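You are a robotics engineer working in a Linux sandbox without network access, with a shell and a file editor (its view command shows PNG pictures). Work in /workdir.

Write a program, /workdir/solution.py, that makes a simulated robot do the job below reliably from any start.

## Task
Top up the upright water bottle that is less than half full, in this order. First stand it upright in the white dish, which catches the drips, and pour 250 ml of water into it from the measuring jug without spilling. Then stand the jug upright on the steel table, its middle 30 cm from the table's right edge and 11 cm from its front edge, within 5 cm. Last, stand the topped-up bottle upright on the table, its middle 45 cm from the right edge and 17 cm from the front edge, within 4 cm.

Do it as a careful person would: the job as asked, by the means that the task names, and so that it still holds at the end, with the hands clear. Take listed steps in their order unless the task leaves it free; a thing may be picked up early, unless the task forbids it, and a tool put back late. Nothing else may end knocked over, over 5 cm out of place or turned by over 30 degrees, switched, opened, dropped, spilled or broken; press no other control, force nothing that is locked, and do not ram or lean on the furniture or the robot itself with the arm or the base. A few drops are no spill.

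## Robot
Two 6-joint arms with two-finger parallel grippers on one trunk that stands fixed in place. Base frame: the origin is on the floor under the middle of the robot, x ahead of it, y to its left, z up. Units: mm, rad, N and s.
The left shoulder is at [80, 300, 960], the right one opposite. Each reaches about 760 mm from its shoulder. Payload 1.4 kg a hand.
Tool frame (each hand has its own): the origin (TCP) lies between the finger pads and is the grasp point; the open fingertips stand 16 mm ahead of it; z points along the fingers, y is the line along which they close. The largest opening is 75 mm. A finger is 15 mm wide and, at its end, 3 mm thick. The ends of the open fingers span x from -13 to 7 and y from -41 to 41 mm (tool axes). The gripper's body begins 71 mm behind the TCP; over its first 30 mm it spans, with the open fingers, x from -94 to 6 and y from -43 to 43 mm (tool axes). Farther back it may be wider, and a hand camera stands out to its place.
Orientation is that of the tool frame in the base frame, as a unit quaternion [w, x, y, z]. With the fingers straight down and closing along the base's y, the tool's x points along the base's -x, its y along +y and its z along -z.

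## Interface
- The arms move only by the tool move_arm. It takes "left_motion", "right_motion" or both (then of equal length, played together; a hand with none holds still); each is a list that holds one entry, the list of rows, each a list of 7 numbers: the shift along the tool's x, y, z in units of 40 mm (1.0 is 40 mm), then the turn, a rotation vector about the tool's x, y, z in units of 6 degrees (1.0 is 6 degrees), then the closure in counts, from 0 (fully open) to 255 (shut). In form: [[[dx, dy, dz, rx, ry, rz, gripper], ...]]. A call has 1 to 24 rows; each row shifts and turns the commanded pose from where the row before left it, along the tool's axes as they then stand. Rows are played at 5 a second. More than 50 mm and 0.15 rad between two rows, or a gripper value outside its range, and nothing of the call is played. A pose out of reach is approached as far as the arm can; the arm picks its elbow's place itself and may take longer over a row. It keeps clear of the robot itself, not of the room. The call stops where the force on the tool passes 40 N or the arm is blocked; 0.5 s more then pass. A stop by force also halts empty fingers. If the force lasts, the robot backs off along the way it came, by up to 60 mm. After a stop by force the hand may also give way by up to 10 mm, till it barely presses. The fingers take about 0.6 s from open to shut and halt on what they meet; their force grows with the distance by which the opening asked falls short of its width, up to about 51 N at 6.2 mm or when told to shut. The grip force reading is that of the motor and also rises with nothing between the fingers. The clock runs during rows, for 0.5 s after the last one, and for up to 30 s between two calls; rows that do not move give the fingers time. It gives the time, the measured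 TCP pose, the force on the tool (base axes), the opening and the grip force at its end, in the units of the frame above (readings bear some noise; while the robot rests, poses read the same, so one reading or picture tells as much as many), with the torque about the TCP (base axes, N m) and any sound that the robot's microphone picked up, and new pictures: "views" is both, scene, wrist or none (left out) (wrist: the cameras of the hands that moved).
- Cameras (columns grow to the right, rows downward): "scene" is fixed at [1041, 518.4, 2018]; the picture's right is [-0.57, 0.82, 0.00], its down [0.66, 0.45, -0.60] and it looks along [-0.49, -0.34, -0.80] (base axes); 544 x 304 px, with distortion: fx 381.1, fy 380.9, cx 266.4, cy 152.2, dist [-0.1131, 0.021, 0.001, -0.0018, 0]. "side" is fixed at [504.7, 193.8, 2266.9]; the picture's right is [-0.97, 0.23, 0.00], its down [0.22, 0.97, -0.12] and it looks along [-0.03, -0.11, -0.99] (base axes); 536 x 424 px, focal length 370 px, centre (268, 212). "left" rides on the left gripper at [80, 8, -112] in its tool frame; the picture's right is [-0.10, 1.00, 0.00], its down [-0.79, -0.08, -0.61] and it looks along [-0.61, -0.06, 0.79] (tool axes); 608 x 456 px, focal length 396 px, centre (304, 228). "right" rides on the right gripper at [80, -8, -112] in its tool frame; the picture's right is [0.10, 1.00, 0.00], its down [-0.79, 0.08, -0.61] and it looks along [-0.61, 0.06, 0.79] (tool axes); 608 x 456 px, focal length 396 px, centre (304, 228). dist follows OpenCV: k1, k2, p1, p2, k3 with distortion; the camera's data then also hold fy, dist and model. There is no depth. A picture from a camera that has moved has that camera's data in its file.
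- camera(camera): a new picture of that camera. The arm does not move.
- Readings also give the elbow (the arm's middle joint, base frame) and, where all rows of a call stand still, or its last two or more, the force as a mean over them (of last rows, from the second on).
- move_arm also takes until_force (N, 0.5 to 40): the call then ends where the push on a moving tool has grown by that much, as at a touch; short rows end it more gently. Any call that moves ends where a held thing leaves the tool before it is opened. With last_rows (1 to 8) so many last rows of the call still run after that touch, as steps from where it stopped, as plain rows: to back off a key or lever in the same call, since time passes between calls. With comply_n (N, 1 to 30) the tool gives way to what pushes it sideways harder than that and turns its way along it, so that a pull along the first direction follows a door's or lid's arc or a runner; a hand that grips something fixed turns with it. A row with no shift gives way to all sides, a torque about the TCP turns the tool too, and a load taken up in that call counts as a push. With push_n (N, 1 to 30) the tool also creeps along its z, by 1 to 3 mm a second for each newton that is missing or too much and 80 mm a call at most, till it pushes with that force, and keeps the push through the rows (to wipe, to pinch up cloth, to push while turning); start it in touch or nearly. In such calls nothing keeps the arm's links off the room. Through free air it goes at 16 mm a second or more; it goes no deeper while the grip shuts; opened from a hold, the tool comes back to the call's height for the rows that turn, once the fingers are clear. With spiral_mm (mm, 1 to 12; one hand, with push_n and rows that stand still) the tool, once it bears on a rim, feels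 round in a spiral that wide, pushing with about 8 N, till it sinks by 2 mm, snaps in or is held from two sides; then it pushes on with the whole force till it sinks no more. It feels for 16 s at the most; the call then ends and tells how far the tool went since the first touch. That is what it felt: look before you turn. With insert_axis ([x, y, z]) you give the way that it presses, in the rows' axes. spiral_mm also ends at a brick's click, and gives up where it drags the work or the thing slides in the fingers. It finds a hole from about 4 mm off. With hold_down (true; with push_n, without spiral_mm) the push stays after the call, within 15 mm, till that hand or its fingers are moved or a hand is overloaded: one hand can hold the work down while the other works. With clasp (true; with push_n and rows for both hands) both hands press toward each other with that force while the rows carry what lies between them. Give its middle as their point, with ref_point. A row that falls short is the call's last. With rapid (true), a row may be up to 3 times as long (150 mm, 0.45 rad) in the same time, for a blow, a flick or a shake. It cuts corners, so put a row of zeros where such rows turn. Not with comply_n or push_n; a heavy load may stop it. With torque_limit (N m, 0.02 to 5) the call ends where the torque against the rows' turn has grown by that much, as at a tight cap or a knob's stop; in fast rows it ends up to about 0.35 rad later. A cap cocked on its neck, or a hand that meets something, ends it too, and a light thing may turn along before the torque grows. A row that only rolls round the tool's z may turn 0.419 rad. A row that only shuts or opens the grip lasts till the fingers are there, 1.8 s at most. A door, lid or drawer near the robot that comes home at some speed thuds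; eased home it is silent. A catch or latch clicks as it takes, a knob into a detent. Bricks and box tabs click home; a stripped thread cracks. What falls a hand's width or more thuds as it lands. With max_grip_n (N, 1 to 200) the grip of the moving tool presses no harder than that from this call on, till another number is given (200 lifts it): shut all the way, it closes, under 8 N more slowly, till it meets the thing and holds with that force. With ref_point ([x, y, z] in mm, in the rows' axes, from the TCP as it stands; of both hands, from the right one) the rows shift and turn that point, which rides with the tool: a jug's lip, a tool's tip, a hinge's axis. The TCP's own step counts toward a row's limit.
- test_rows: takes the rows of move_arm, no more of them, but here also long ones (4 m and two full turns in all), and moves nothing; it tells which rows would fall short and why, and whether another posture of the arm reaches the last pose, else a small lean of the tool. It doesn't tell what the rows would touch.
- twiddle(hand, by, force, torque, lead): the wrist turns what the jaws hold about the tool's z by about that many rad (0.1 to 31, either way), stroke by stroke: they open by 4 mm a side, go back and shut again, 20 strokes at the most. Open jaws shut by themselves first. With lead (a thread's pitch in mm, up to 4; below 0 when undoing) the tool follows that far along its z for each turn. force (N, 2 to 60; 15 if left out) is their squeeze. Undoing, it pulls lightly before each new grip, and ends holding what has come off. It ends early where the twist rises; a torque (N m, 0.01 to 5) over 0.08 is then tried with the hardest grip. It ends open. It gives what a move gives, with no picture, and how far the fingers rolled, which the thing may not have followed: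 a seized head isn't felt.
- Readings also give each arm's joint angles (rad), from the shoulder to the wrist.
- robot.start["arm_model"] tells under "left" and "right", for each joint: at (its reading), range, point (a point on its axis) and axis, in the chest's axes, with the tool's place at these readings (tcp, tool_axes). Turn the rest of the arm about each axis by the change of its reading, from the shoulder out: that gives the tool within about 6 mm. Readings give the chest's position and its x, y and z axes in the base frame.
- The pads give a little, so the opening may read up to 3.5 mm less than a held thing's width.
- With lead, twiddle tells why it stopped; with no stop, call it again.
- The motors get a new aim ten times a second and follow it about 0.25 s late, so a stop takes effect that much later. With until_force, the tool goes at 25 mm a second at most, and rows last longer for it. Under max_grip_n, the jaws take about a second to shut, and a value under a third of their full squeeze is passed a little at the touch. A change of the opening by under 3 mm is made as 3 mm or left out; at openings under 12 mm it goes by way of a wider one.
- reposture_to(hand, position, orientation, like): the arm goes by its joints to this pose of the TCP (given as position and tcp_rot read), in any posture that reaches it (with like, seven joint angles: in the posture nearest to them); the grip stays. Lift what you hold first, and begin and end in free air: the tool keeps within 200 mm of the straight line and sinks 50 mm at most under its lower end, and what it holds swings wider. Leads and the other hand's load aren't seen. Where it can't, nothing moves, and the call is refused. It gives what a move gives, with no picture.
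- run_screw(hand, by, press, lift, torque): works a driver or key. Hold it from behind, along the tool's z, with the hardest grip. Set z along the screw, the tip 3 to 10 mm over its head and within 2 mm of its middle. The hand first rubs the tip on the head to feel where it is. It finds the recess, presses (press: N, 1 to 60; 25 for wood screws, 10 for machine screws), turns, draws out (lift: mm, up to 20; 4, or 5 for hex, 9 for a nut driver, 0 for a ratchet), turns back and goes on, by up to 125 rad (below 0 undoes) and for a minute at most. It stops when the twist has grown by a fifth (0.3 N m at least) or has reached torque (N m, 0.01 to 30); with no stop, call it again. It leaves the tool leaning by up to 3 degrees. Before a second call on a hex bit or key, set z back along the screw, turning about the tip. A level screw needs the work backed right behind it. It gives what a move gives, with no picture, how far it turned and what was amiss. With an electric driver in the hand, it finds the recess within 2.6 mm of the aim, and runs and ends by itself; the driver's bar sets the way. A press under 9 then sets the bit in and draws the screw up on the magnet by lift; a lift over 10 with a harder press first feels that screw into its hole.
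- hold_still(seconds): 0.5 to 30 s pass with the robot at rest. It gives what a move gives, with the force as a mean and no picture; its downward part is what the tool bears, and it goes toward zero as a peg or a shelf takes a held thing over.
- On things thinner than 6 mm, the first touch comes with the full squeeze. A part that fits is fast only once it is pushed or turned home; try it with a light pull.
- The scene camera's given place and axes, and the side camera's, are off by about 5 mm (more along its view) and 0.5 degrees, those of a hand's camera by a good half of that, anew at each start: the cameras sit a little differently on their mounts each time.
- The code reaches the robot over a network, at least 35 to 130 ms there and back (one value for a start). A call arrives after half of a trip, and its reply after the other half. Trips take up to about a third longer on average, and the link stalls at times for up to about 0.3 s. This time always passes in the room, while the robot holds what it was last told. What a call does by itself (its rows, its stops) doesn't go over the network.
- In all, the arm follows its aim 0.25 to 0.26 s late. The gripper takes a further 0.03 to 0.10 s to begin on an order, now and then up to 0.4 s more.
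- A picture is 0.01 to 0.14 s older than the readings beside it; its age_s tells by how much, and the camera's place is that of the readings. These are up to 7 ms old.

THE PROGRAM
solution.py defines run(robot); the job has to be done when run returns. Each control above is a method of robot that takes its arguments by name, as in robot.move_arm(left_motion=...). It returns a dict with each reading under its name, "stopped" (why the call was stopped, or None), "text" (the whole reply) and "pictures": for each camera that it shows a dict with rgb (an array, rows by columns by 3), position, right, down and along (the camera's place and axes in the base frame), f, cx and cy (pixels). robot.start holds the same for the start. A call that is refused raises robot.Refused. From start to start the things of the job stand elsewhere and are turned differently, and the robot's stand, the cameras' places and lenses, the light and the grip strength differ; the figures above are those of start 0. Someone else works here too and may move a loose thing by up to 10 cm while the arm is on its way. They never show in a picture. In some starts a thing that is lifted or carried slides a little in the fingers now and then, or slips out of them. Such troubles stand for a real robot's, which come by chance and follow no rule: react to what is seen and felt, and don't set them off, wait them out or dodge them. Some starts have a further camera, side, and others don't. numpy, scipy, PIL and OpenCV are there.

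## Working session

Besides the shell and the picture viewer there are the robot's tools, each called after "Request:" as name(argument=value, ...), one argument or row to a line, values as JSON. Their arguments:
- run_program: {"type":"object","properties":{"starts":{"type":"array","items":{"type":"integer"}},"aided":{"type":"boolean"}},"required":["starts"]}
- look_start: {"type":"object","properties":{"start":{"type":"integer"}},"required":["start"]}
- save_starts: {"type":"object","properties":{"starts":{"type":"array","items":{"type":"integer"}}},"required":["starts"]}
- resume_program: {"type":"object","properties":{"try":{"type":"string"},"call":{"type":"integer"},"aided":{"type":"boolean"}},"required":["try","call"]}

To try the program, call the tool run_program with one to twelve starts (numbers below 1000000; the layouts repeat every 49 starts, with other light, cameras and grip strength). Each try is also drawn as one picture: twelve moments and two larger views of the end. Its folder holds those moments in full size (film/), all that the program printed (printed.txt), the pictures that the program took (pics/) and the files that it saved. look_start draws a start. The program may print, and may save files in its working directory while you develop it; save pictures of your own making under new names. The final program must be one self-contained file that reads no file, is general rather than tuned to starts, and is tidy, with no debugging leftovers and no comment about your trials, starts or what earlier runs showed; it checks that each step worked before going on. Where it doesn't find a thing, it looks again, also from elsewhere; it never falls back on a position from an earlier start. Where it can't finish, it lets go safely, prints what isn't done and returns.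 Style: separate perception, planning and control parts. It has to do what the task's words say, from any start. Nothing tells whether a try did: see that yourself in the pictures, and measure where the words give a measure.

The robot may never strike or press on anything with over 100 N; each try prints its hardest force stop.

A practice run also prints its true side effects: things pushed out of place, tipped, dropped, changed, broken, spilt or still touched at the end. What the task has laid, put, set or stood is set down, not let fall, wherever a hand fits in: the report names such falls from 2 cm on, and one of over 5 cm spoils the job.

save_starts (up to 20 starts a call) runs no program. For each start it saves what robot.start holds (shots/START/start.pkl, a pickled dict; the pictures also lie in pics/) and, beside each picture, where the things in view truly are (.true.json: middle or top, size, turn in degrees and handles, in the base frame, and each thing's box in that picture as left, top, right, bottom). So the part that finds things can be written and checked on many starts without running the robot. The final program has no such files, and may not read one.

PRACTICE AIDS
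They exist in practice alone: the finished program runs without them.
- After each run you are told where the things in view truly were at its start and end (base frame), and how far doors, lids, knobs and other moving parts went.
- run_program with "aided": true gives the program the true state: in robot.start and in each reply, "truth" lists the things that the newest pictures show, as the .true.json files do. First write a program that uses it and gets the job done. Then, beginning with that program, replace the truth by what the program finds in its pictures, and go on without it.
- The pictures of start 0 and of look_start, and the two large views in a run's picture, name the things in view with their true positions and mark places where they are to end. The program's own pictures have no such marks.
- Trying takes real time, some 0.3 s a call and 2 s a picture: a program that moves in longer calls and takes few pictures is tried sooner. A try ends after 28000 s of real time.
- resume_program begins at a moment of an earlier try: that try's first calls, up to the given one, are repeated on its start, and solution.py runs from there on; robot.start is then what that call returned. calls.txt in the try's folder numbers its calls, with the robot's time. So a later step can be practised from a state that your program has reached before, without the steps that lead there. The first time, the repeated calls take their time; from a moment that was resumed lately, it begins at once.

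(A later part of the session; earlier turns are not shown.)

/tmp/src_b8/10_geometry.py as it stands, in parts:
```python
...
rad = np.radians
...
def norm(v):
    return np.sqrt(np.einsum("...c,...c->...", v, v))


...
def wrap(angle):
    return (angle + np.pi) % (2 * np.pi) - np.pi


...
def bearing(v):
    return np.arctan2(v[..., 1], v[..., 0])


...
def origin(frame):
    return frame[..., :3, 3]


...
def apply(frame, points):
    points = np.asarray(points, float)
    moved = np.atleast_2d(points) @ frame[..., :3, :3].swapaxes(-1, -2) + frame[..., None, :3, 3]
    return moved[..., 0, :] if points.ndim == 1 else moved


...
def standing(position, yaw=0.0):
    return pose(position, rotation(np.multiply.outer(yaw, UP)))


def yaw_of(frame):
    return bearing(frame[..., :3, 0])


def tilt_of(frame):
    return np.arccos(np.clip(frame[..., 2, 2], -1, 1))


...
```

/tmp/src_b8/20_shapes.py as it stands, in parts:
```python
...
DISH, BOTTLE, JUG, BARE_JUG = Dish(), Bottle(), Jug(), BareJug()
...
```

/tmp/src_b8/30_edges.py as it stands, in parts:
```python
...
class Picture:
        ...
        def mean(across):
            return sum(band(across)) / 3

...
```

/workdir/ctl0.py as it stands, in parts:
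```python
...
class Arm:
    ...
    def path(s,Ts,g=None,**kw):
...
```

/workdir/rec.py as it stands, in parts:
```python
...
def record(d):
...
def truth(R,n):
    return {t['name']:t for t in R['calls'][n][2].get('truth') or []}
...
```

View /workdir/v/a.png

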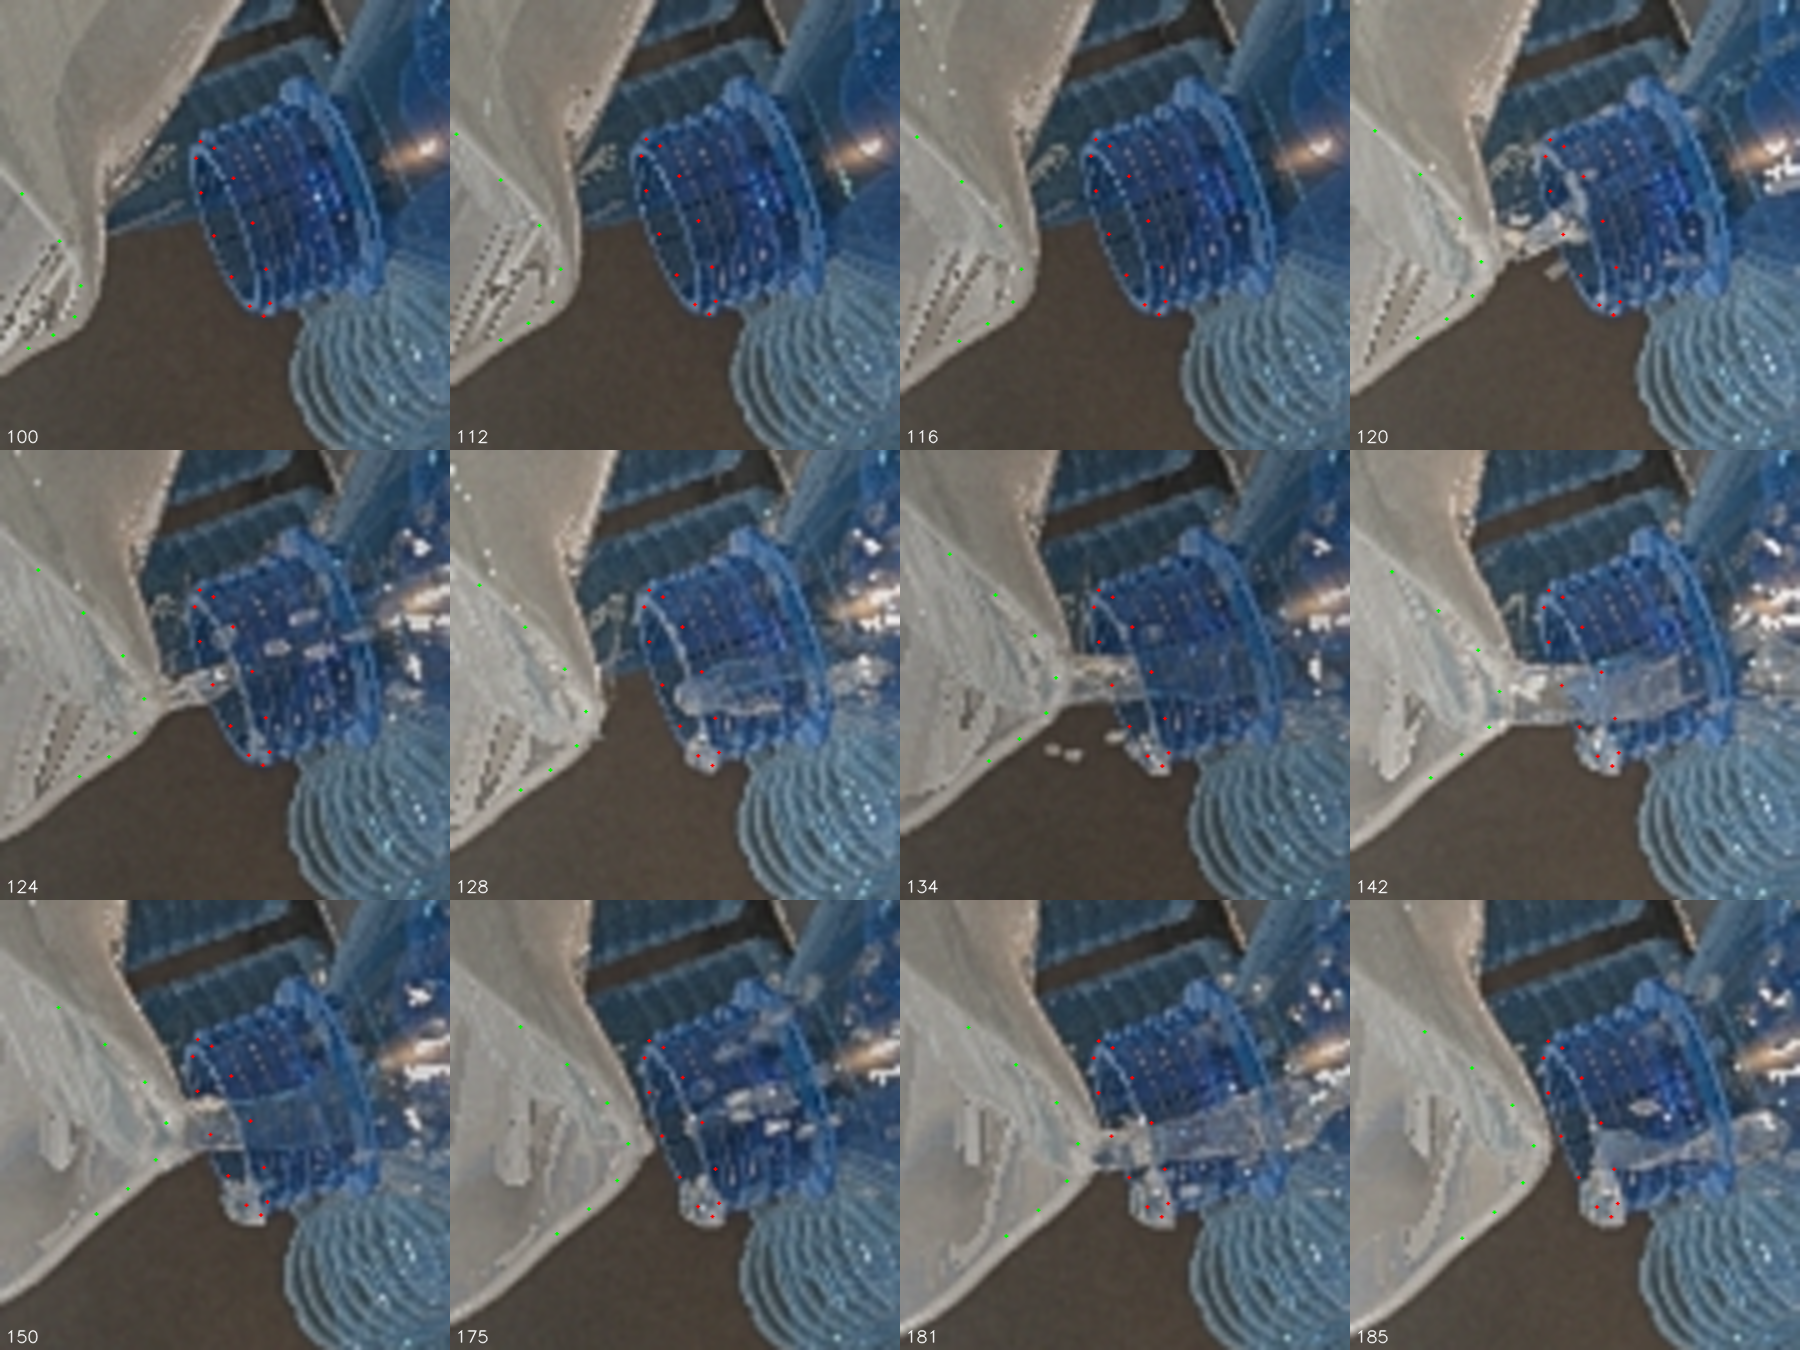

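```bash
cd /workdir && export OMP_NUM_THREADS=1 OPENBLAS_NUM_THREADS=1 && cat > t87.py <<'E'
from rec import *
# error of the jug's centre relative to the bottle during the pour, in the spout frame (est - true), by tilt
for d in sorted(glob.glob('runs/02[1-9]_start*')):
    if not os.path.exists(d+'/rec.pkl'): continue
    R=record(d);rows=[];pre=[]
    for n,E in R['est'].items():
        if not any(w in E['where'] for w in ('_stream','_approach','_close_in','<_look')) : continue
        tr=truth(R,n)
        if 'measuring jug' not in tr or 'part-filled water bottle' not in tr: continue
        J,B=E['poses']['jug'],E['poses']['bottle'];tj=tr['measuring jug'];tb=tr['part-filled water bottle']
        e=(apply(J,(-14.7,0,72.4))-tj['centre'])-(apply(B,(0,0,117))-tb['centre'])
        az=bearing(J[:3,2]) if tilt_of(J)>.2 else yaw_of(J);Z=standing((0,0,0),-az)[:3,:3]
        s=origin(E['cam'])-apply(B,BOTTLE.MOUTH)
        rows.append([np.degrees(tilt_of(J)),*(Z@e),np.degrees(tilt_of(J))-tj.get('tilt',0),np.degrees(wrap(yaw_of(J)-rad(tj['yaw']+180))),np.degrees(wrap(bearing(s)-az)),norm(s),s[2],'_check' in E['where']])
    rows=np.array(rows)
    if len(rows)<10: continue
    out=[]
    for lo,hi in ((26,36),(43,50),(52,70)):
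        m=(rows[:,0]>lo)&(rows[:,0]<hi)&(rows[:,-1]==0);out.append(rows[m,1:6].mean(0).round(1) if m.any() else None)
    m=(rows[:,-1]==1)&(rows[:,0]>20)
    print(d[5:],'views',rows[m][:,6].round(),'d %.0f h %.0f'%tuple(rows[-1,7:9]),'pre',rows[m][-1,1:4].round(1),*out)
E
timeout 500 python3 t87.py
```

```text
021_start49 views [-1. 40.] d 289 h 90 pre [ 0.7  0.1 -0.6] [ 2.7  2.2  0.8  0.  -1. ] [-0.5 -0.3 -0.4 -0.1 -1.1] [-0.9 -0.3 -0.7 -0.4 -1.2]
021_start51 views [ 3. 45.] d 323 h 83 pre [-0.8 -0.1  0. ] [-0.1 -0.7  0.1 -0.1 -0.2] [-0.9 -1.3 -0.5 -0.  -0.3] [-1.9 -1.1 -0.2 -0.1  0.1]
021_start52 views [ 4. 49.] d 312 h 78 pre [ 1.8  1.2 -1. ] [ 3.5  3.6  0.6  0.  -0.8] [ 0.7  1.8  0.2 -0.  -0.5] [ 0.6  1.2  0.2 -0.3 -0.2]
021_start53 views [ 2. 34.] d 315 h 85 pre [ 0.4  0.2 -1.4] [ 0.6 -0.4 -0.2 -0.  -0.4] [-1.4 -1.2 -1.3 -0.1 -0.4] [-1.6 -0.9 -1.4 -0.2 -0.4]
021_start56 views [ 1. 55.] d 277 h 69 pre [ 1.2  0.2 -0.3] [2.4 1.2 0.8 0.2 0.2] [-0.1 -1.6 -0.7  0.  -0.1] [-0.7 -1.5 -1.   0.1 -0.7]
021_start57 views [-0. 47.] d 279 h 72 pre [-0.1  0.8 -0. ] [ 0.8  0.5  0.1  0.2 -0.6] [-1.1 -0.4 -1.1 -0.1 -1.1] [-2.2 -0.5 -0.8 -0.1 -1.3]
021_start59 views [ 4. 53.] d 273 h 62 pre [ 0.2 -1.2 -1.1] [ 0.9 -0.4 -0.7  0.2  0.4] [ 0.8 -0.2  0.5  0.2 -0.4] [ 0.9  0.3  0.6  0.4 -1.3]
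021_start61 views [ 1. 54.] d 296 h 61 pre [ 0.6  0.8 -1.6] [ 2.9  1.8 -1.2 -0.2  0. ] [ 1.   1.2 -1.5 -0.1 -0.2] [ 0.9  0.8 -1.1 -0.1 -0.9]
022_start111 views [ 3. 51.] d 327 h 59 pre [-0.3  2.   0.6] [ 1.5  1.6  0.7  0.4 -0.9] [ 0.6  0.4 -0.1  0.1 -0.9] [ 0.1  0.3  0.2  0.2 -1. ]
022_start113 views [-1. 52.] d 284 h 64 pre [1.2 0.2 0.4] [ 0.6 -0.5 -0.4  0.4 -0.4] [-1.3 -2.3 -2.4 -0.1  0.2] [-2.2 -2.9 -2.1 -0.1  0.2]
022_start114 views [-2. 49.] d 328 h 79 pre [ 1.3  0.2 -1. ] [ 3.8  2.8 -0.9 -0.2 -0.5] [ 2.1  2.8 -1.8 -0.1 -0.5] [ 1.8  2.5 -1.8 -0.2 -0.4]
022_start115 views [ 1. 47.] d 315 h 87 pre [ 1.1 -0.4 -1.6] [ 2.2  1.5 -0.2 -0.3 -0.2] [ 0.1 -0.1 -1.  -0.2 -0.1] [-0.3 -0.1 -1.7 -0.5  0.1]
022_start116 views [ 4. 50. 54. 53.] d 251 h 67 pre [2.  0.  0.2] [ 3.7  1.8  0.6 -0.3 -0.7] [-1.  -2.5 -1.5 -0.3 -0.6] [-3.3 -3.2 -2.6 -0.6 -0.2]
022_start118 views [ 1. 45.] d 320 h 96 pre [-0.5 -1.1 -0.6] [ 0.5 -0.9  0.1  0.3 -0.2] [ 0.1 -1.5 -0.9  0.  -0.7] [-0.8 -2.  -0.5  0.1 -0.5]
022_start120 views [ 3. 49.] d 268 h 60 pre [-0.4  1.5  0.7] [ 2.6  2.2 -0.3 -0.6 -0.5] [-0.3  0.3 -1.  -0.4 -0.5] [-0.8 -0.6 -0.7 -0.4 -0.8]
022_start124 views [-5. 41.] d 299 h 89 pre [ 0.8  0.3 -0.7] [ 2.7  2.8  0.1  0.1 -0.9] [ 0.1  1.6  0.4 -0.2 -1. ] [ 0.1  1.1  0.4 -0.1 -0.6]
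023_start174 views [ 1. 51.] d 288 h 58 pre [ 1.8  1.1 -1.1] [ 0.7  0.5 -0.4  0.1 -0.4] [ 0.4 -0.3  0.3 -0.1 -0.7] [ 0.2 -0.3  0.4 -0.  -1.4]
023_start176 views [-4. 48.] d 257 h 40 pre [-0.6 -0.2 -0.7] [-1.2 -0.2 -0.3 -0.  -0.8] [-1.6 -0.5 -0.7  0.  -0.8] [-1.8 -1.1 -0.9 -0.2 -1. ]
023_start177 views [ 1. 44.] d 306 h 94 pre [ 1.   0.2 -0.8] [ 1.1 -0.7 -1.7 -0.4 -0.1] [-0.9 -1.3 -0.9 -0.3  0. ] [-1.6 -1.9 -0.4 -0.3  0.3]
023_start178 views [ 2. 51.] d 284 h 57 pre [1.8 0.4 0.1] [ 1.2 -0.6  0.5  0.  -0.7] [-0.9 -2.5 -0.9 -0.2 -0.2] [-1.8 -3.  -1.9 -0.7 -0.1]
023_start180 views [ 3. 46.] d 289 h 56 pre [0.2 1.8 0.4] [-0.2  0.3  0.2  0.2 -0.6] [-0.9 -0.1 -0.6 -0.1 -0.2] [-1.1 -0.6 -0.3 -0.2 -0.6]
023_start181 views [ 4. 59.] d 275 h 49 pre [ 2.6  1.1 -0.6] [ 1.3  0.6  0.2 -0.1 -0.4] [-1.  -1.4 -0.5 -0.2 -0.7] [-1.9 -2.2 -1.8 -0.5 -2. ]
023_start184 views [ 2. 55.] d 280 h 72 pre [0.4 1.6 1.1] [ 0.8  1.3  0.9  0.1 -0.1] [-0.1 -0.2  0.2  0.3 -0.9] [-0.3 -0.3 -0.5  0.1 -1.8]
024_start201 views [14. 52.] d 293 h 70 pre [-0.4  0.7 -1.1] [-0.8  0.7 -0.9 -0.1 -0.8] [-1.3  0.1 -1.6 -0.2 -0.9] [-1.5 -0.5 -1.9 -0.4 -1. ]
024_start210 views [ 1. 44.] d 274 h 42 pre [ 1.4  0.4 -1.1] [ 1.1  1.5 -0.4 -0.1 -1.7] [ 1.3  1.5  0.2  0.  -0.9] [ 1.1  1.   0.4  0.1 -0.9]
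024_start214 views [ 2. 48. 33. 63. 16. 48.] d 278 h 76 pre [ 0.5  0.8 -0.2] [-1.  -0.3 -0.8 -0.3 -0.4] [-2.3 -1.5 -1.5 -0.3 -0.6] [-2.7 -1.7 -1.4 -0.5 -0.7]
024_start219 views [ 1. 43.] d 319 h 68 pre [ 0.5  0.5 -0.4] [-1.   0.6 -0.3 -0.  -0.3] [-1.9 -0.5 -0.6 -0.4 -0. ] [-2.4 -1.6 -0.5 -0.2  0.1]
024_start224 views [ 1. 35.] d 281 h 54 pre [-0.2  2.   0.1] [ 1.2  0.9  0.   0.2 -0. ] [1.4 0.7 0.7 0.2 0.4] [1.4 0.5 1.3 0.  0.6]
024_start225 views [-4. 52.] d 267 h 45 pre [ 1.1  1.2 -0.7] [ 0.2 -0.4 -0.8 -0.3 -0.5] [-1.3 -2.2 -2.2 -0.4 -0.1] [-1.8 -3.5 -1.6 -0.5 -0.1]
024_start228 views [ 1. 41.] d 343 h 75 pre [ 0.5  0.7 -1.5] [-1.5 -0.2 -0.6  0.  -0.5] [-1.6 -0.6 -1.1 -0.1 -0.6] [-2.   0.1 -0.5 -0.2 -1.1]
024_start231 views [-5. 42.] d 336 h 62 pre [ 0.5  0.9 -0. ] [ 0.1 -0.2 -0.2  0.1 -1.4] [ 0.5 -0.1 -0.3  0.  -0.6] [ 0.4 -0.9  0.5  0.1 -0.3]
025_start217 views [ 9. 46.] d 288 h 68 pre [-0.7 -0.1 -1.6] [-1.  -0.4 -0.2 -0.  -0.5] [-2.6 -1.7 -1.3 -0.4 -0.5] [-2.4 -2.4 -1.2 -0.5 -0.4]
025_start230 views [11. 50.] d 282 h 61 pre [0.9 1.3 0.3] [-0.2 -0.4  0.1  0.1 -1.1] [-2.1 -2.1 -1.4 -0.2 -0.8] [-3.  -3.1 -1.6 -0.6 -1.2]
025_start232 views [ 0. 52.] d 282 h 68 pre [ 0.6  0.  -1.1] [ 0.7 -0.5 -1.3  0.2 -0.4] [ 0.2 -1.5 -0.9  0.  -0.2] [ 0.4 -1.4 -1.5 -0.2 -0.6]
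025_start233 views [-3. 52.] d 284 h 51 pre [ 0.3  1.6 -0.9] [ 1.6  1.5 -1.   0.3 -0.5] [ 1.7  1.7 -0.5  0.1 -0.3] [ 1.7  1.1 -0.8  0.1 -0.7]
025_start250 views [-4. 50.] d 281 h 59 pre [-0.1  1.4 -1.7] [-0.2  0.9 -1.  -0.4 -1.4] [-1.2 -0.2 -0.6 -0.4 -0.9] [-2.  -1.4 -1.  -0.5 -0.7]
025_start251 views [ 0. 51.] d 295 h 73 pre [1.4 1.2 0.7] [ 0.2 -0.1  0.1 -0.1 -1. ] [-0.3  0.1  0.5 -0.  -0.8] [-0.3  0.5 -0.1 -0.2 -0.7]
025_start255 views [-2. 48.] d 280 h 63 pre [ 0.3 -0.4 -0.2] [-0.9 -0.8 -0.6 -0.4 -0.5] [-3.4 -2.9 -1.8 -0.4 -1. ] [-4.3 -4.  -2.4 -0.5 -1.5]
025_start274 views [-1. 51.] d 262 h 43 pre [1.6 1.9 0.9] [ 0.8  1.8  0.3 -0.  -1. ] [ 0.5  1.4  0.1 -0.1 -0.4] [ 0.3  0.8 -0.8 -0.2 -1.1]
```

```bash
cd /workdir && ls && wc -l src/* && cat src/85_pour.py
```

```text
__pycache__
build.sh
cal1.pkl
cal1.py
cal2.py
cal3.py
cal4.py
cal5.pkl
cal5.py
cal6.py
cal7.py
ctl0.py
ctl1.py
ctl2.py
dev.py
devlog.py
e1.py
e2.py
e3.py
ed.py
ex1.py
ex2.py
ex3.py
ex4.py
ex5.py
ex6.py
ex7.py
ex8.py
ex9.py
kin.py
mock.py
mock0.py
mock2.py
mont.py
old
par.pkl
pics
places.py
rec.py
ref16.pkl
runs
shots
solution.py
src
start0
strip.py
summ.py
summ2.py
t1.py
t10.py
t11.py
t12.py
t13.py
t14.py
t15.py
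t16.py
t17.py
t18.py
t19.py
t2.py
t20.py
t21.py
t22.py
t23.py
t24.py
t25.py
t26.py
t27.py
t28.py
t29.py
t3.py
t30.py
t31.py
t32.py
t33.py
t34.py
t35.py
t36.py
t37.py
t38.py
t39.py
t4.py
t40.py
t41.py
t42.py
t43.py
t44.py
t45.py
t46.py
t47.py
t48.py
t49.py
t5.py
t50.py
t51.py
t52.py
t53.py
t54.py
t55.py
t56.py
t57.py
t58.py
t59.py
t6.py
t60.py
t61.py
t62.py
t63.py
t64.py
t65.py
t66.py
t67.py
t68.py
t69.py
t7.py
t70.py
t71.py
t72.py
t73.py
t74.py
t75.py
t76.py
t77.py
t78.py
t79.py
t8.py
t80.py
t81.py
t82.py
t83.py
t84.py
t85.py
t86.py
t87.py
t9.py
v
var.py
variants.py
wd.py
x.py
yawc.pkl
    31 src/00_head.py
   206 src/10_geometry.py
   225 src/20_shapes.py
   290 src/30_edges.py
   226 src/50_world.py
   234 src/55_lookout.py
   429 src/60_plan.py
   124 src/70_arm.py
   197 src/80_skills.py
   138 src/85_pour.py
   212 src/90_job.py
  2312 total
# ======================================================================================
# Control: pouring
# ======================================================================================

class Pour:
    """Tilts the lifted jug about its lip, which the watching camera keeps over the bottle's mouth,
    until the level in the bottle has risen by the amount."""
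    RELEASE, LAST_HEAD = 19.0, 24.0  # what one step of the tilt brings above the lip, and what is to stay there
    AFTERFLOW, SHORTFALL = 1.1, 10.0  # how long before the amount is reached the tilt is taken back; ml
    TILTS = rad([28, 45, 65])  # at first, midway and near the end
    BACK, EASED = 35.0, 4.0  # how far the lip is kept back before and after, and while the jug is righted

    def __init__(self, hands):
        self.hands, self.world, self.lookout, self.gauge = hands, hands.world, hands.lookout, hands.lookout.gauge
        self.jug, self.bottle = self.world.jug, self.world.bottle
        self.limb = self.jug.holder
        self.arm, self.watcher = hands.arms[self.limb], self.world.other(self.limb)
        self.azimuth = hands.handler.pouring_azimuth(self.bottle.spot)[0]
        self.tilt, self.transfer = self.TILTS[0], None
        self.wanted = AMOUNT - self.gauge.poured
        self.usual_score, self.blind_looks = 0.0, 0

    def run(self):
        self._approach()
        try:
            self._close_in()
            for _ in range(3):
                self._stream()
                self._pause()
                if self.gauge.poured > AMOUNT - self.SHORTFALL:
                    break
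        finally:
            if self.hands.holds(self.limb):
                self._aim(self.tilt - rad(8), self.EASED)
                self._aim(self.tilt, self.BACK)

    def _pose(self, tilt, back=0.0):
        flow = self.transfer.flow if self.transfer else 0.0
        return Handler.pouring_pose(apply(self.bottle.pose, BOTTLE.MOUTH), self.azimuth, tilt, flow, back)

    def _approach(self):
        """Brings the jug near, and finds how it lies to the bottle from ahead and then from the side."""
        self._watch(rad(5), line_between(self.jug.pose, self._pose(self.tilt, self.BACK), 3))
        self._check_bottle()
        self.limb.centre = self._centre()
        self.hands.carry(self.jug, self._pose(self.tilt, self.BACK))
        self._check_bottle()
        shunned = []
        for _ in range(3):
            self._watch(rad(60), shunned=shunned)
            if self.jug in self._check_bottle(leeway=8):
                return
            shunned.append(origin(self.watcher.camera()))
        raise Setback("the jug's lip is not to be seen")

    def _close_in(self):
        """Brings the lip over the mouth by stages, for the arm strays when its joints turn back."""
        for share in (0.7, 0.35, 0):
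            self._aim(self.tilt, share * self.BACK)
        self.gauge.start(*self._track())
        self.transfer = Transfer(self.gauge, self.world.clock)

    def _watch(self, angle, way=(), shunned=()):
        """Takes the watcher to a view from this angle off the spout's direction."""
        def liking(eyes):
            sights = eyes - apply(self.bottle.pose, BOTTLE.MOUTH)
            return 1.5 * wrap(bearing(sights) - self.azimuth - angle) ** 2 + ((sights[:, 2] - 60) / 120) ** 2

        first, middle, last = (self._pose(tilt) for tilt in self.TILTS)
        frames = [self.jug.pose, *way, first, last]
        bottle = apply(self.bottle.pose, np.concatenate([circle(30, height, 5)[0] for height in (60, 120, 180, 233)]))
        sights = [bottle, bottle, apply(first, JUG.rim[0]), apply(middle, JUG.skin), apply(last, JUG.rim[0])]
        self.hands.watch(self.limb, [frame @ inverse(self.jug.frame) for frame in frames],
                         [(self.jug, frame) for frame in frames], sights, liking, shunned)

    def _check_bottle(self, leeway=20):
        before = self.bottle.spot
        seen = self.hands.check(self.jug, self.bottle)
        if self.bottle not in seen or apart(before, self.bottle.spot) > leeway:
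            self.bottle.sure = self.world.dish.sure = False
            raise Setback("the bottle is not where it was")
        return seen

    def _stream(self):
        """Tilts on, while the lip is in its place, till the water on its way makes up the amount."""
        transfer, most_held = self.transfer, 0.0
        for _ in range(120):
            miss = self._look()
            if transfer.moved + transfer.flow * self.AFTERFLOW > self.wanted:
                return
            most_held = max(most_held, transfer.held) if transfer.moved > 80 else 0.0
            if transfer.faint_looks > 5 or transfer.held < max(most_held - 80, self.wanted - 20):
                raise Defeat("the level in the bottle doesn't rise as it should")
            capacity = JUG.capacity(self.tilt)
            kept = np.clip(transfer.held - self.wanted - self.LAST_HEAD, capacity - self.RELEASE, capacity)
            self._aim(JUG.brimming_tilt(kept) if miss < 5 else self.tilt)
        raise Setback("the pouring takes too long")

    def _pause(self):
        """Ends the stream, lets the last drops fall and reads the calm level."""
        self._aim(self.tilt - rad(7), self.EASED)
        for _ in range(2):
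            self._aim(self.tilt, self.EASED)
            self._look()

    def _look(self):
        """Follows the level. Gives how far the lip is off its place."""
        self.transfer.follow(*self._track(), self.tilt, self.world.clock)
        return apart(apply(self.jug.pose, JUG.LIP), apply(self._pose(self.tilt), JUG.LIP))

    def _track(self):
        """Follows the bottle and the jug in a new picture. Gives that, and the bottle's pose in the camera."""
        lookout, watcher = self.lookout, self.watcher
        if not self.hands.holds(self.limb):
            raise Setback("the jug has slipped out")
        picture = lookout.picture(watcher)
        if not lookout.track(watcher, picture, self.bottle, tries=0):
            self.world.loosen(self.bottle, variances((4, 4, 0), 0))
            self._check_bottle(leeway=8)
        score = lookout.track(watcher, picture, self.jug, tries=0, least=0.8 * self.usual_score)
        seen = score or lookout.locate(watcher, picture, self.jug)
        self.usual_score, self.blind_looks = score, 0 if seen else self.blind_looks + 1
        if self.blind_looks > 3:
            raise Setback("the jug's lip is not to be seen")
        return picture, inverse(watcher.camera()) @ self.bottle.pose

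    def _centre(self):
        """Where the jug's weight hangs in the tool; the water runs toward the spout as it tilts."""
        return apply(self.jug.frame, Handler.CENTRES["jug"] + (25 * self.tilt, 0, 0))

    def _aim(self, tilt, back=0.0):
        self.tilt = max(tilt, 0.0)
        self.limb.centre = self._centre()
        self.arm.take_up(0.5)
        self.hands.lead(self.jug, self._pose(self.tilt, back),
                        weight=Handler.JUG_WEIGHT - WATER_WEIGHT * self.gauge.poured)
```

```bash
cd /workdir && cat src/50_world.py
```

```text
# ======================================================================================
# Perception: one estimate of the things' poses and of the errors of both arms
# ======================================================================================

TABLE_HEIGHT = 890.0


def variances(shift, turn):
    """The covariance of a pose from its standard deviations in mm and degrees."""
    return np.diag(np.r_[np.broadcast_to(shift, 3), rad(np.broadcast_to(turn, 3))] ** 2)


class Limb:
    """One arm: its readings, its load, and the errors of its base, joints, play and camera mount."""
    BASE, JOINTS, PLAY, MOUNT = (slice(k, k + 6) for k in range(0, 24, 6))
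    PLAY_SPREAD = variances(2, 0.4)
    SPREAD = block_diag(variances(5, 0.5), np.diag(rad([0.8, 1, 1, 2.6, 2.3, 2.7]) ** 2), PLAY_SPREAD,
                        variances(2.5, 0.4))
    WRIST_DROOP, UNREAD_SAG = rad(1.5), 0.1
    FINGER_BALLS = np.array([(0, 2, 7, 9), (-6, 5, -14, 16), (-20, 4, -46, 28)])  # x, y, z, radius
    HAND_BALLS = np.array([(-44, 0, -100, 58), (83, 0, -121, 30), (35, 0, -120, 30), (-43, 0, -165, 45)])

    def __init__(self, hand, start, block):
        self.hand, self.block = hand, block
        chest = pose(start["chest position"], nearest_rotation(np.transpose(start["chest axes"])))
        self.chain = Chain(start["arm_model"][hand], chest)
        self.shoulder = self.chain.points[0]
        self.error = np.zeros(24)
        self.error[self.JOINTS][3] = self.WRIST_DROOP
        self.weight, self.centre = 0.0, np.zeros(3)
        self.lead = 0.0  # of the command, to bear the weight
        self.read(start)
        self.lens = Picture(hand, start["pictures"][hand])
        self.mount = inverse(self.chain.forward(self.posture)[0]) @ self.lens.frame

    def read(self, reply):
        self.posture = np.array(reply[self.hand + "_joint angles"])[Chain.JOINTS]
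        self.opening, self.squeeze = reply[self.hand + "_gripper_width"], reply[self.hand + "_finger_force"]

    def _part(self, which):
        return nudged(np.eye(4), self.error[which])

    def _base(self):
        return pose(self.shoulder) @ self._part(self.BASE) @ pose(-self.shoulder)

    def _offsets(self, posture):
        sag = self.weight * self.chain.sag(posture, self.centre) if self.weight else 0
        return self.error[self.JOINTS] - self.UNREAD_SAG * sag

    def _forward(self, posture):
        posture = self.posture if posture is None else posture
        tool, points, axes = self.chain.forward(posture + self._offsets(posture))
        return self._base() @ tool @ self._part(self.PLAY), points, axes

    def tool(self, posture=None):
        """Where the tool truly is at a read posture, by default the present one."""
        return self._forward(posture)[0]

    def camera(self, posture=None):
        return self.tool(posture) @ self.mount @ self._part(self.MOUNT)

    def solve(self, tools):
        """The postures that have to be read for these true tool poses, and their misses."""
        postures, misses = self.chain.solve(inverse(self._base()) @ tools @ inverse(self._part(self.PLAY)))
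        return postures - self._offsets(postures), misses

    def balls(self, posture=None, opening=None):
        """Balls that enclose the hand and the arm."""
        tool, points, _ = self._forward(posture)
        finger = self.FINGER_BALLS + (0, (self.opening if opening is None else opening) / 2, 0, 0)
        hand = np.r_[finger, finger * (1, -1, 1, 1), self.HAND_BALLS]
        elbow, wrist = points[..., 2, :], points[..., 3, :]
        arm = [wrist + (elbow - wrist) * share for share in (0, 0.33, 0.67, 1)]
        return Balls(np.concatenate([apply(tool, hand[:, :3]), np.stack(arm, -2)], -2), np.r_[hand[:, 3], [48] * 4])

    def effects(self, on_camera):
        """How each error moves the tool, or the camera, along the room's axes."""
        tool, points, axes = self._forward(None)
        return np.c_[adjoint(pose(self.shoulder)), np.c_[np.cross(points, axes), axes].T, adjoint(tool),
                     adjoint(self.camera()) * on_camera]


class Thing:
    """A thing's frame is given in the room, or in the tool of the limb that holds it."""

    def __init__(self, name, shape, block):
        self.name, self.shape, self.block = name, shape, block
        self.frame, self.holder = np.eye(4), None
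        self.found = self.sure = False
        self.first_eye = None  # from where it was found, till a look from elsewhere confirms it

    @property
    def pose(self):
        return self.holder.tool() @ self.frame if self.holder else self.frame

    @property
    def spot(self):
        return origin(self.pose)

    def sighted(self, eye, anew):
        if anew and not self.holder:
            self.found, self.sure, self.first_eye = True, False, eye
        elif self.shape is not BARE_JUG and (self.first_eye is None or norm(eye - self.first_eye) > 80):
            self.sure, self.first_eye = True, None

    def slide(self, size):
        """The covariance of a held thing's slide, which turns it about the fingers."""
        lever = adjoint(inverse(self.frame))
        return size ** 2 * lever @ variances((2.5, 0.5, 2.5), (0.6, 2.2, 2)) @ lever.T


class World:
    """An extended Kalman filter over the errors of the limbs and the poses of the things."""
    SOUGHT_CORNER = (475, -530)  # the middle of the area in which the table's corner is sought

    def __init__(self, start):
        self.limbs = {hand: Limb(hand, start, slice(24 * k, 24 * k + 24)) for k, hand in enumerate(HANDS)}
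        shapes = {"table": TABLE, "dish": DISH, "bottle": BOTTLE, "jug": BARE_JUG}
        self.table, self.dish, self.bottle, self.jug = (
            Thing(name, shapes[name], slice(48 + 6 * k, 54 + 6 * k)) for k, name in enumerate(shapes))
        self.loose = [self.dish, self.bottle, self.jug]
        self.spread = block_diag(Limb.SPREAD, Limb.SPREAD, np.eye(24))
        self.clock = start["clock"]
        self.place_table(self.SOUGHT_CORNER, 0)
        self.table.found = False

    def other(self, limb):
        return next(other for other in self.limbs.values() if other is not limb)

    def held_by(self, limb):
        return next((thing for thing in self.loose if thing.holder is limb), None)

    def read(self, reply):
        """Takes new readings. As an arm moves, its play changes and its load may shift."""
        self.clock = reply["clock"]
        for limb in self.limbs.values():
            before = limb.posture
            limb.read(reply)
            kept = np.exp(-norm(limb.posture - before) / 0.7)
            play = np.arange(len(self.spread))[limb.block][Limb.PLAY]
            limb.error[Limb.PLAY] *= kept
            self.spread[play] *= kept
            self.spread[:, play] *= kept
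            self.spread[np.ix_(play, play)] += (1 - kept ** 2) * Limb.PLAY_SPREAD
            if self.held_by(limb):
                self.loosen(self.held_by(limb), (1 - kept) * self.held_by(limb).slide(0.7))

    def loosen(self, thing, spread):
        self.spread[thing.block, thing.block] += spread

    def place(self, thing, frame, spread, holder=None):
        """Sets a thing's pose anew, with no ties to the other estimates."""
        thing.frame, thing.holder, thing.found, thing.sure = frame, holder, True, holder is not None
        self.spread[thing.block], self.spread[:, thing.block] = 0, 0
        self.loosen(thing, spread)

    def place_table(self, corner, deviation):
        self.place(self.table, pose((corner[0], corner[1], TABLE_HEIGHT)),
                   variances((deviation, deviation, 0.2), (0.02, 0.02, 0.1)))

    def stand(self, thing, spot, yaw, deviation):
        """Notes that a thing stands near this spot: on the table, or the bottle in the dish."""
        height = TABLE_HEIGHT + (DISH.FLOOR[2] if thing is self.bottle and self.over_dish(spot) else 0)
        self.place(thing, standing((spot[0], spot[1], height), yaw), variances(
            (deviation, deviation, 0.7), (0.3, 0.3, 0.5 if thing.shape.ROUND else min(deviation, 15))))

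    def turn(self, thing, yaw, deviation):
        """Notes how a standing thing is turned."""
        change = standing((0, 0, 0), yaw - yaw_of(thing.frame))
        thing.frame = thing.frame @ change
        self.spread[thing.block] = adjoint(change).T @ self.spread[thing.block]
        self.spread[:, thing.block] = self.spread[:, thing.block] @ adjoint(change)
        self.loosen(thing, variances(0, (0, 0, deviation)))

    def attach(self, thing, limb, seat):
        """Notes that the fingers have shut on a thing, and have turned and centred it as at the seat,
        which is a pose of the tool in the thing's frame."""
        tool = limb.tool()
        turn = bearing(tool[:3, 1]) - bearing((thing.pose @ seat)[:3, 1])
        frame = inverse(tool) @ standing(origin(tool), turn) @ shifted(thing.pose, -origin(tool))
        self.place(thing, shifted(frame, apply(frame, origin(seat)) * (0, -1, 0)), variances(0.5, 0.5), limb)
        self.loosen(thing, thing.slide(1))

    def over_dish(self, spot):
        return self.dish.found and apart(spot, self.dish.spot) < DISH.SLACK + 12

    def expectation(self, limb, thing):
        """The thing's pose in the limb's camera, and how each error changes it."""
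        effects = np.zeros((6, len(self.spread)))
        effects[:, limb.block] -= limb.effects(on_camera=True)
        if thing.holder:
            effects[:, thing.holder.block] += thing.holder.effects(on_camera=False)
        effects = adjoint(inverse(thing.pose)) @ effects
        effects[:, thing.block] = np.eye(6)
        return inverse(limb.camera()) @ thing.pose, effects

    def forecast(self, limb, thing):
        """The thing's pose in the limb's camera, with its covariance."""
        frame, effects = self.expectation(limb, thing)
        return frame, effects @ self.spread @ effects.T + self._fit_spread(thing, frame)

    def _fit_spread(self, thing, frame, share=1.0):
        """The errors that all of a fit's points have in common; the distance is told by the size."""
        if thing is self.table:
            return variances(0.7, 0.15)
        spread = variances(0.5, (0.5, 0.5, 0.8 if thing.holder else 2.0))
        sight = origin(inverse(frame)) * 0.006 / max(share, 0.4) ** 2
        spread[:3, :3] += np.outer(sight, sight)
        return spread

    def absorb(self, limb, thing, fit):
        total = np.zeros(len(self.spread))
        for _ in range(3):
            frame, effects = self.expectation(limb, thing)
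            spread = effects @ self.spread @ effects.T + self._fit_spread(thing, frame, fit.share)
            gain = self.spread @ effects.T @ np.linalg.inv(np.eye(6) + fit.information @ spread)
            change = gain @ (fit.pull + fit.information @ (step_between(frame, fit.frame) + effects @ total)) - total
            total += change
            for each in self.limbs.values():
                each.error += change[each.block]
            for each in [self.table, *self.loose]:
                each.frame = nudged(each.frame, change[each.block])
        self.spread -= gain @ fit.information @ effects @ self.spread
        self.spread = (self.spread + self.spread.T) / 2
```

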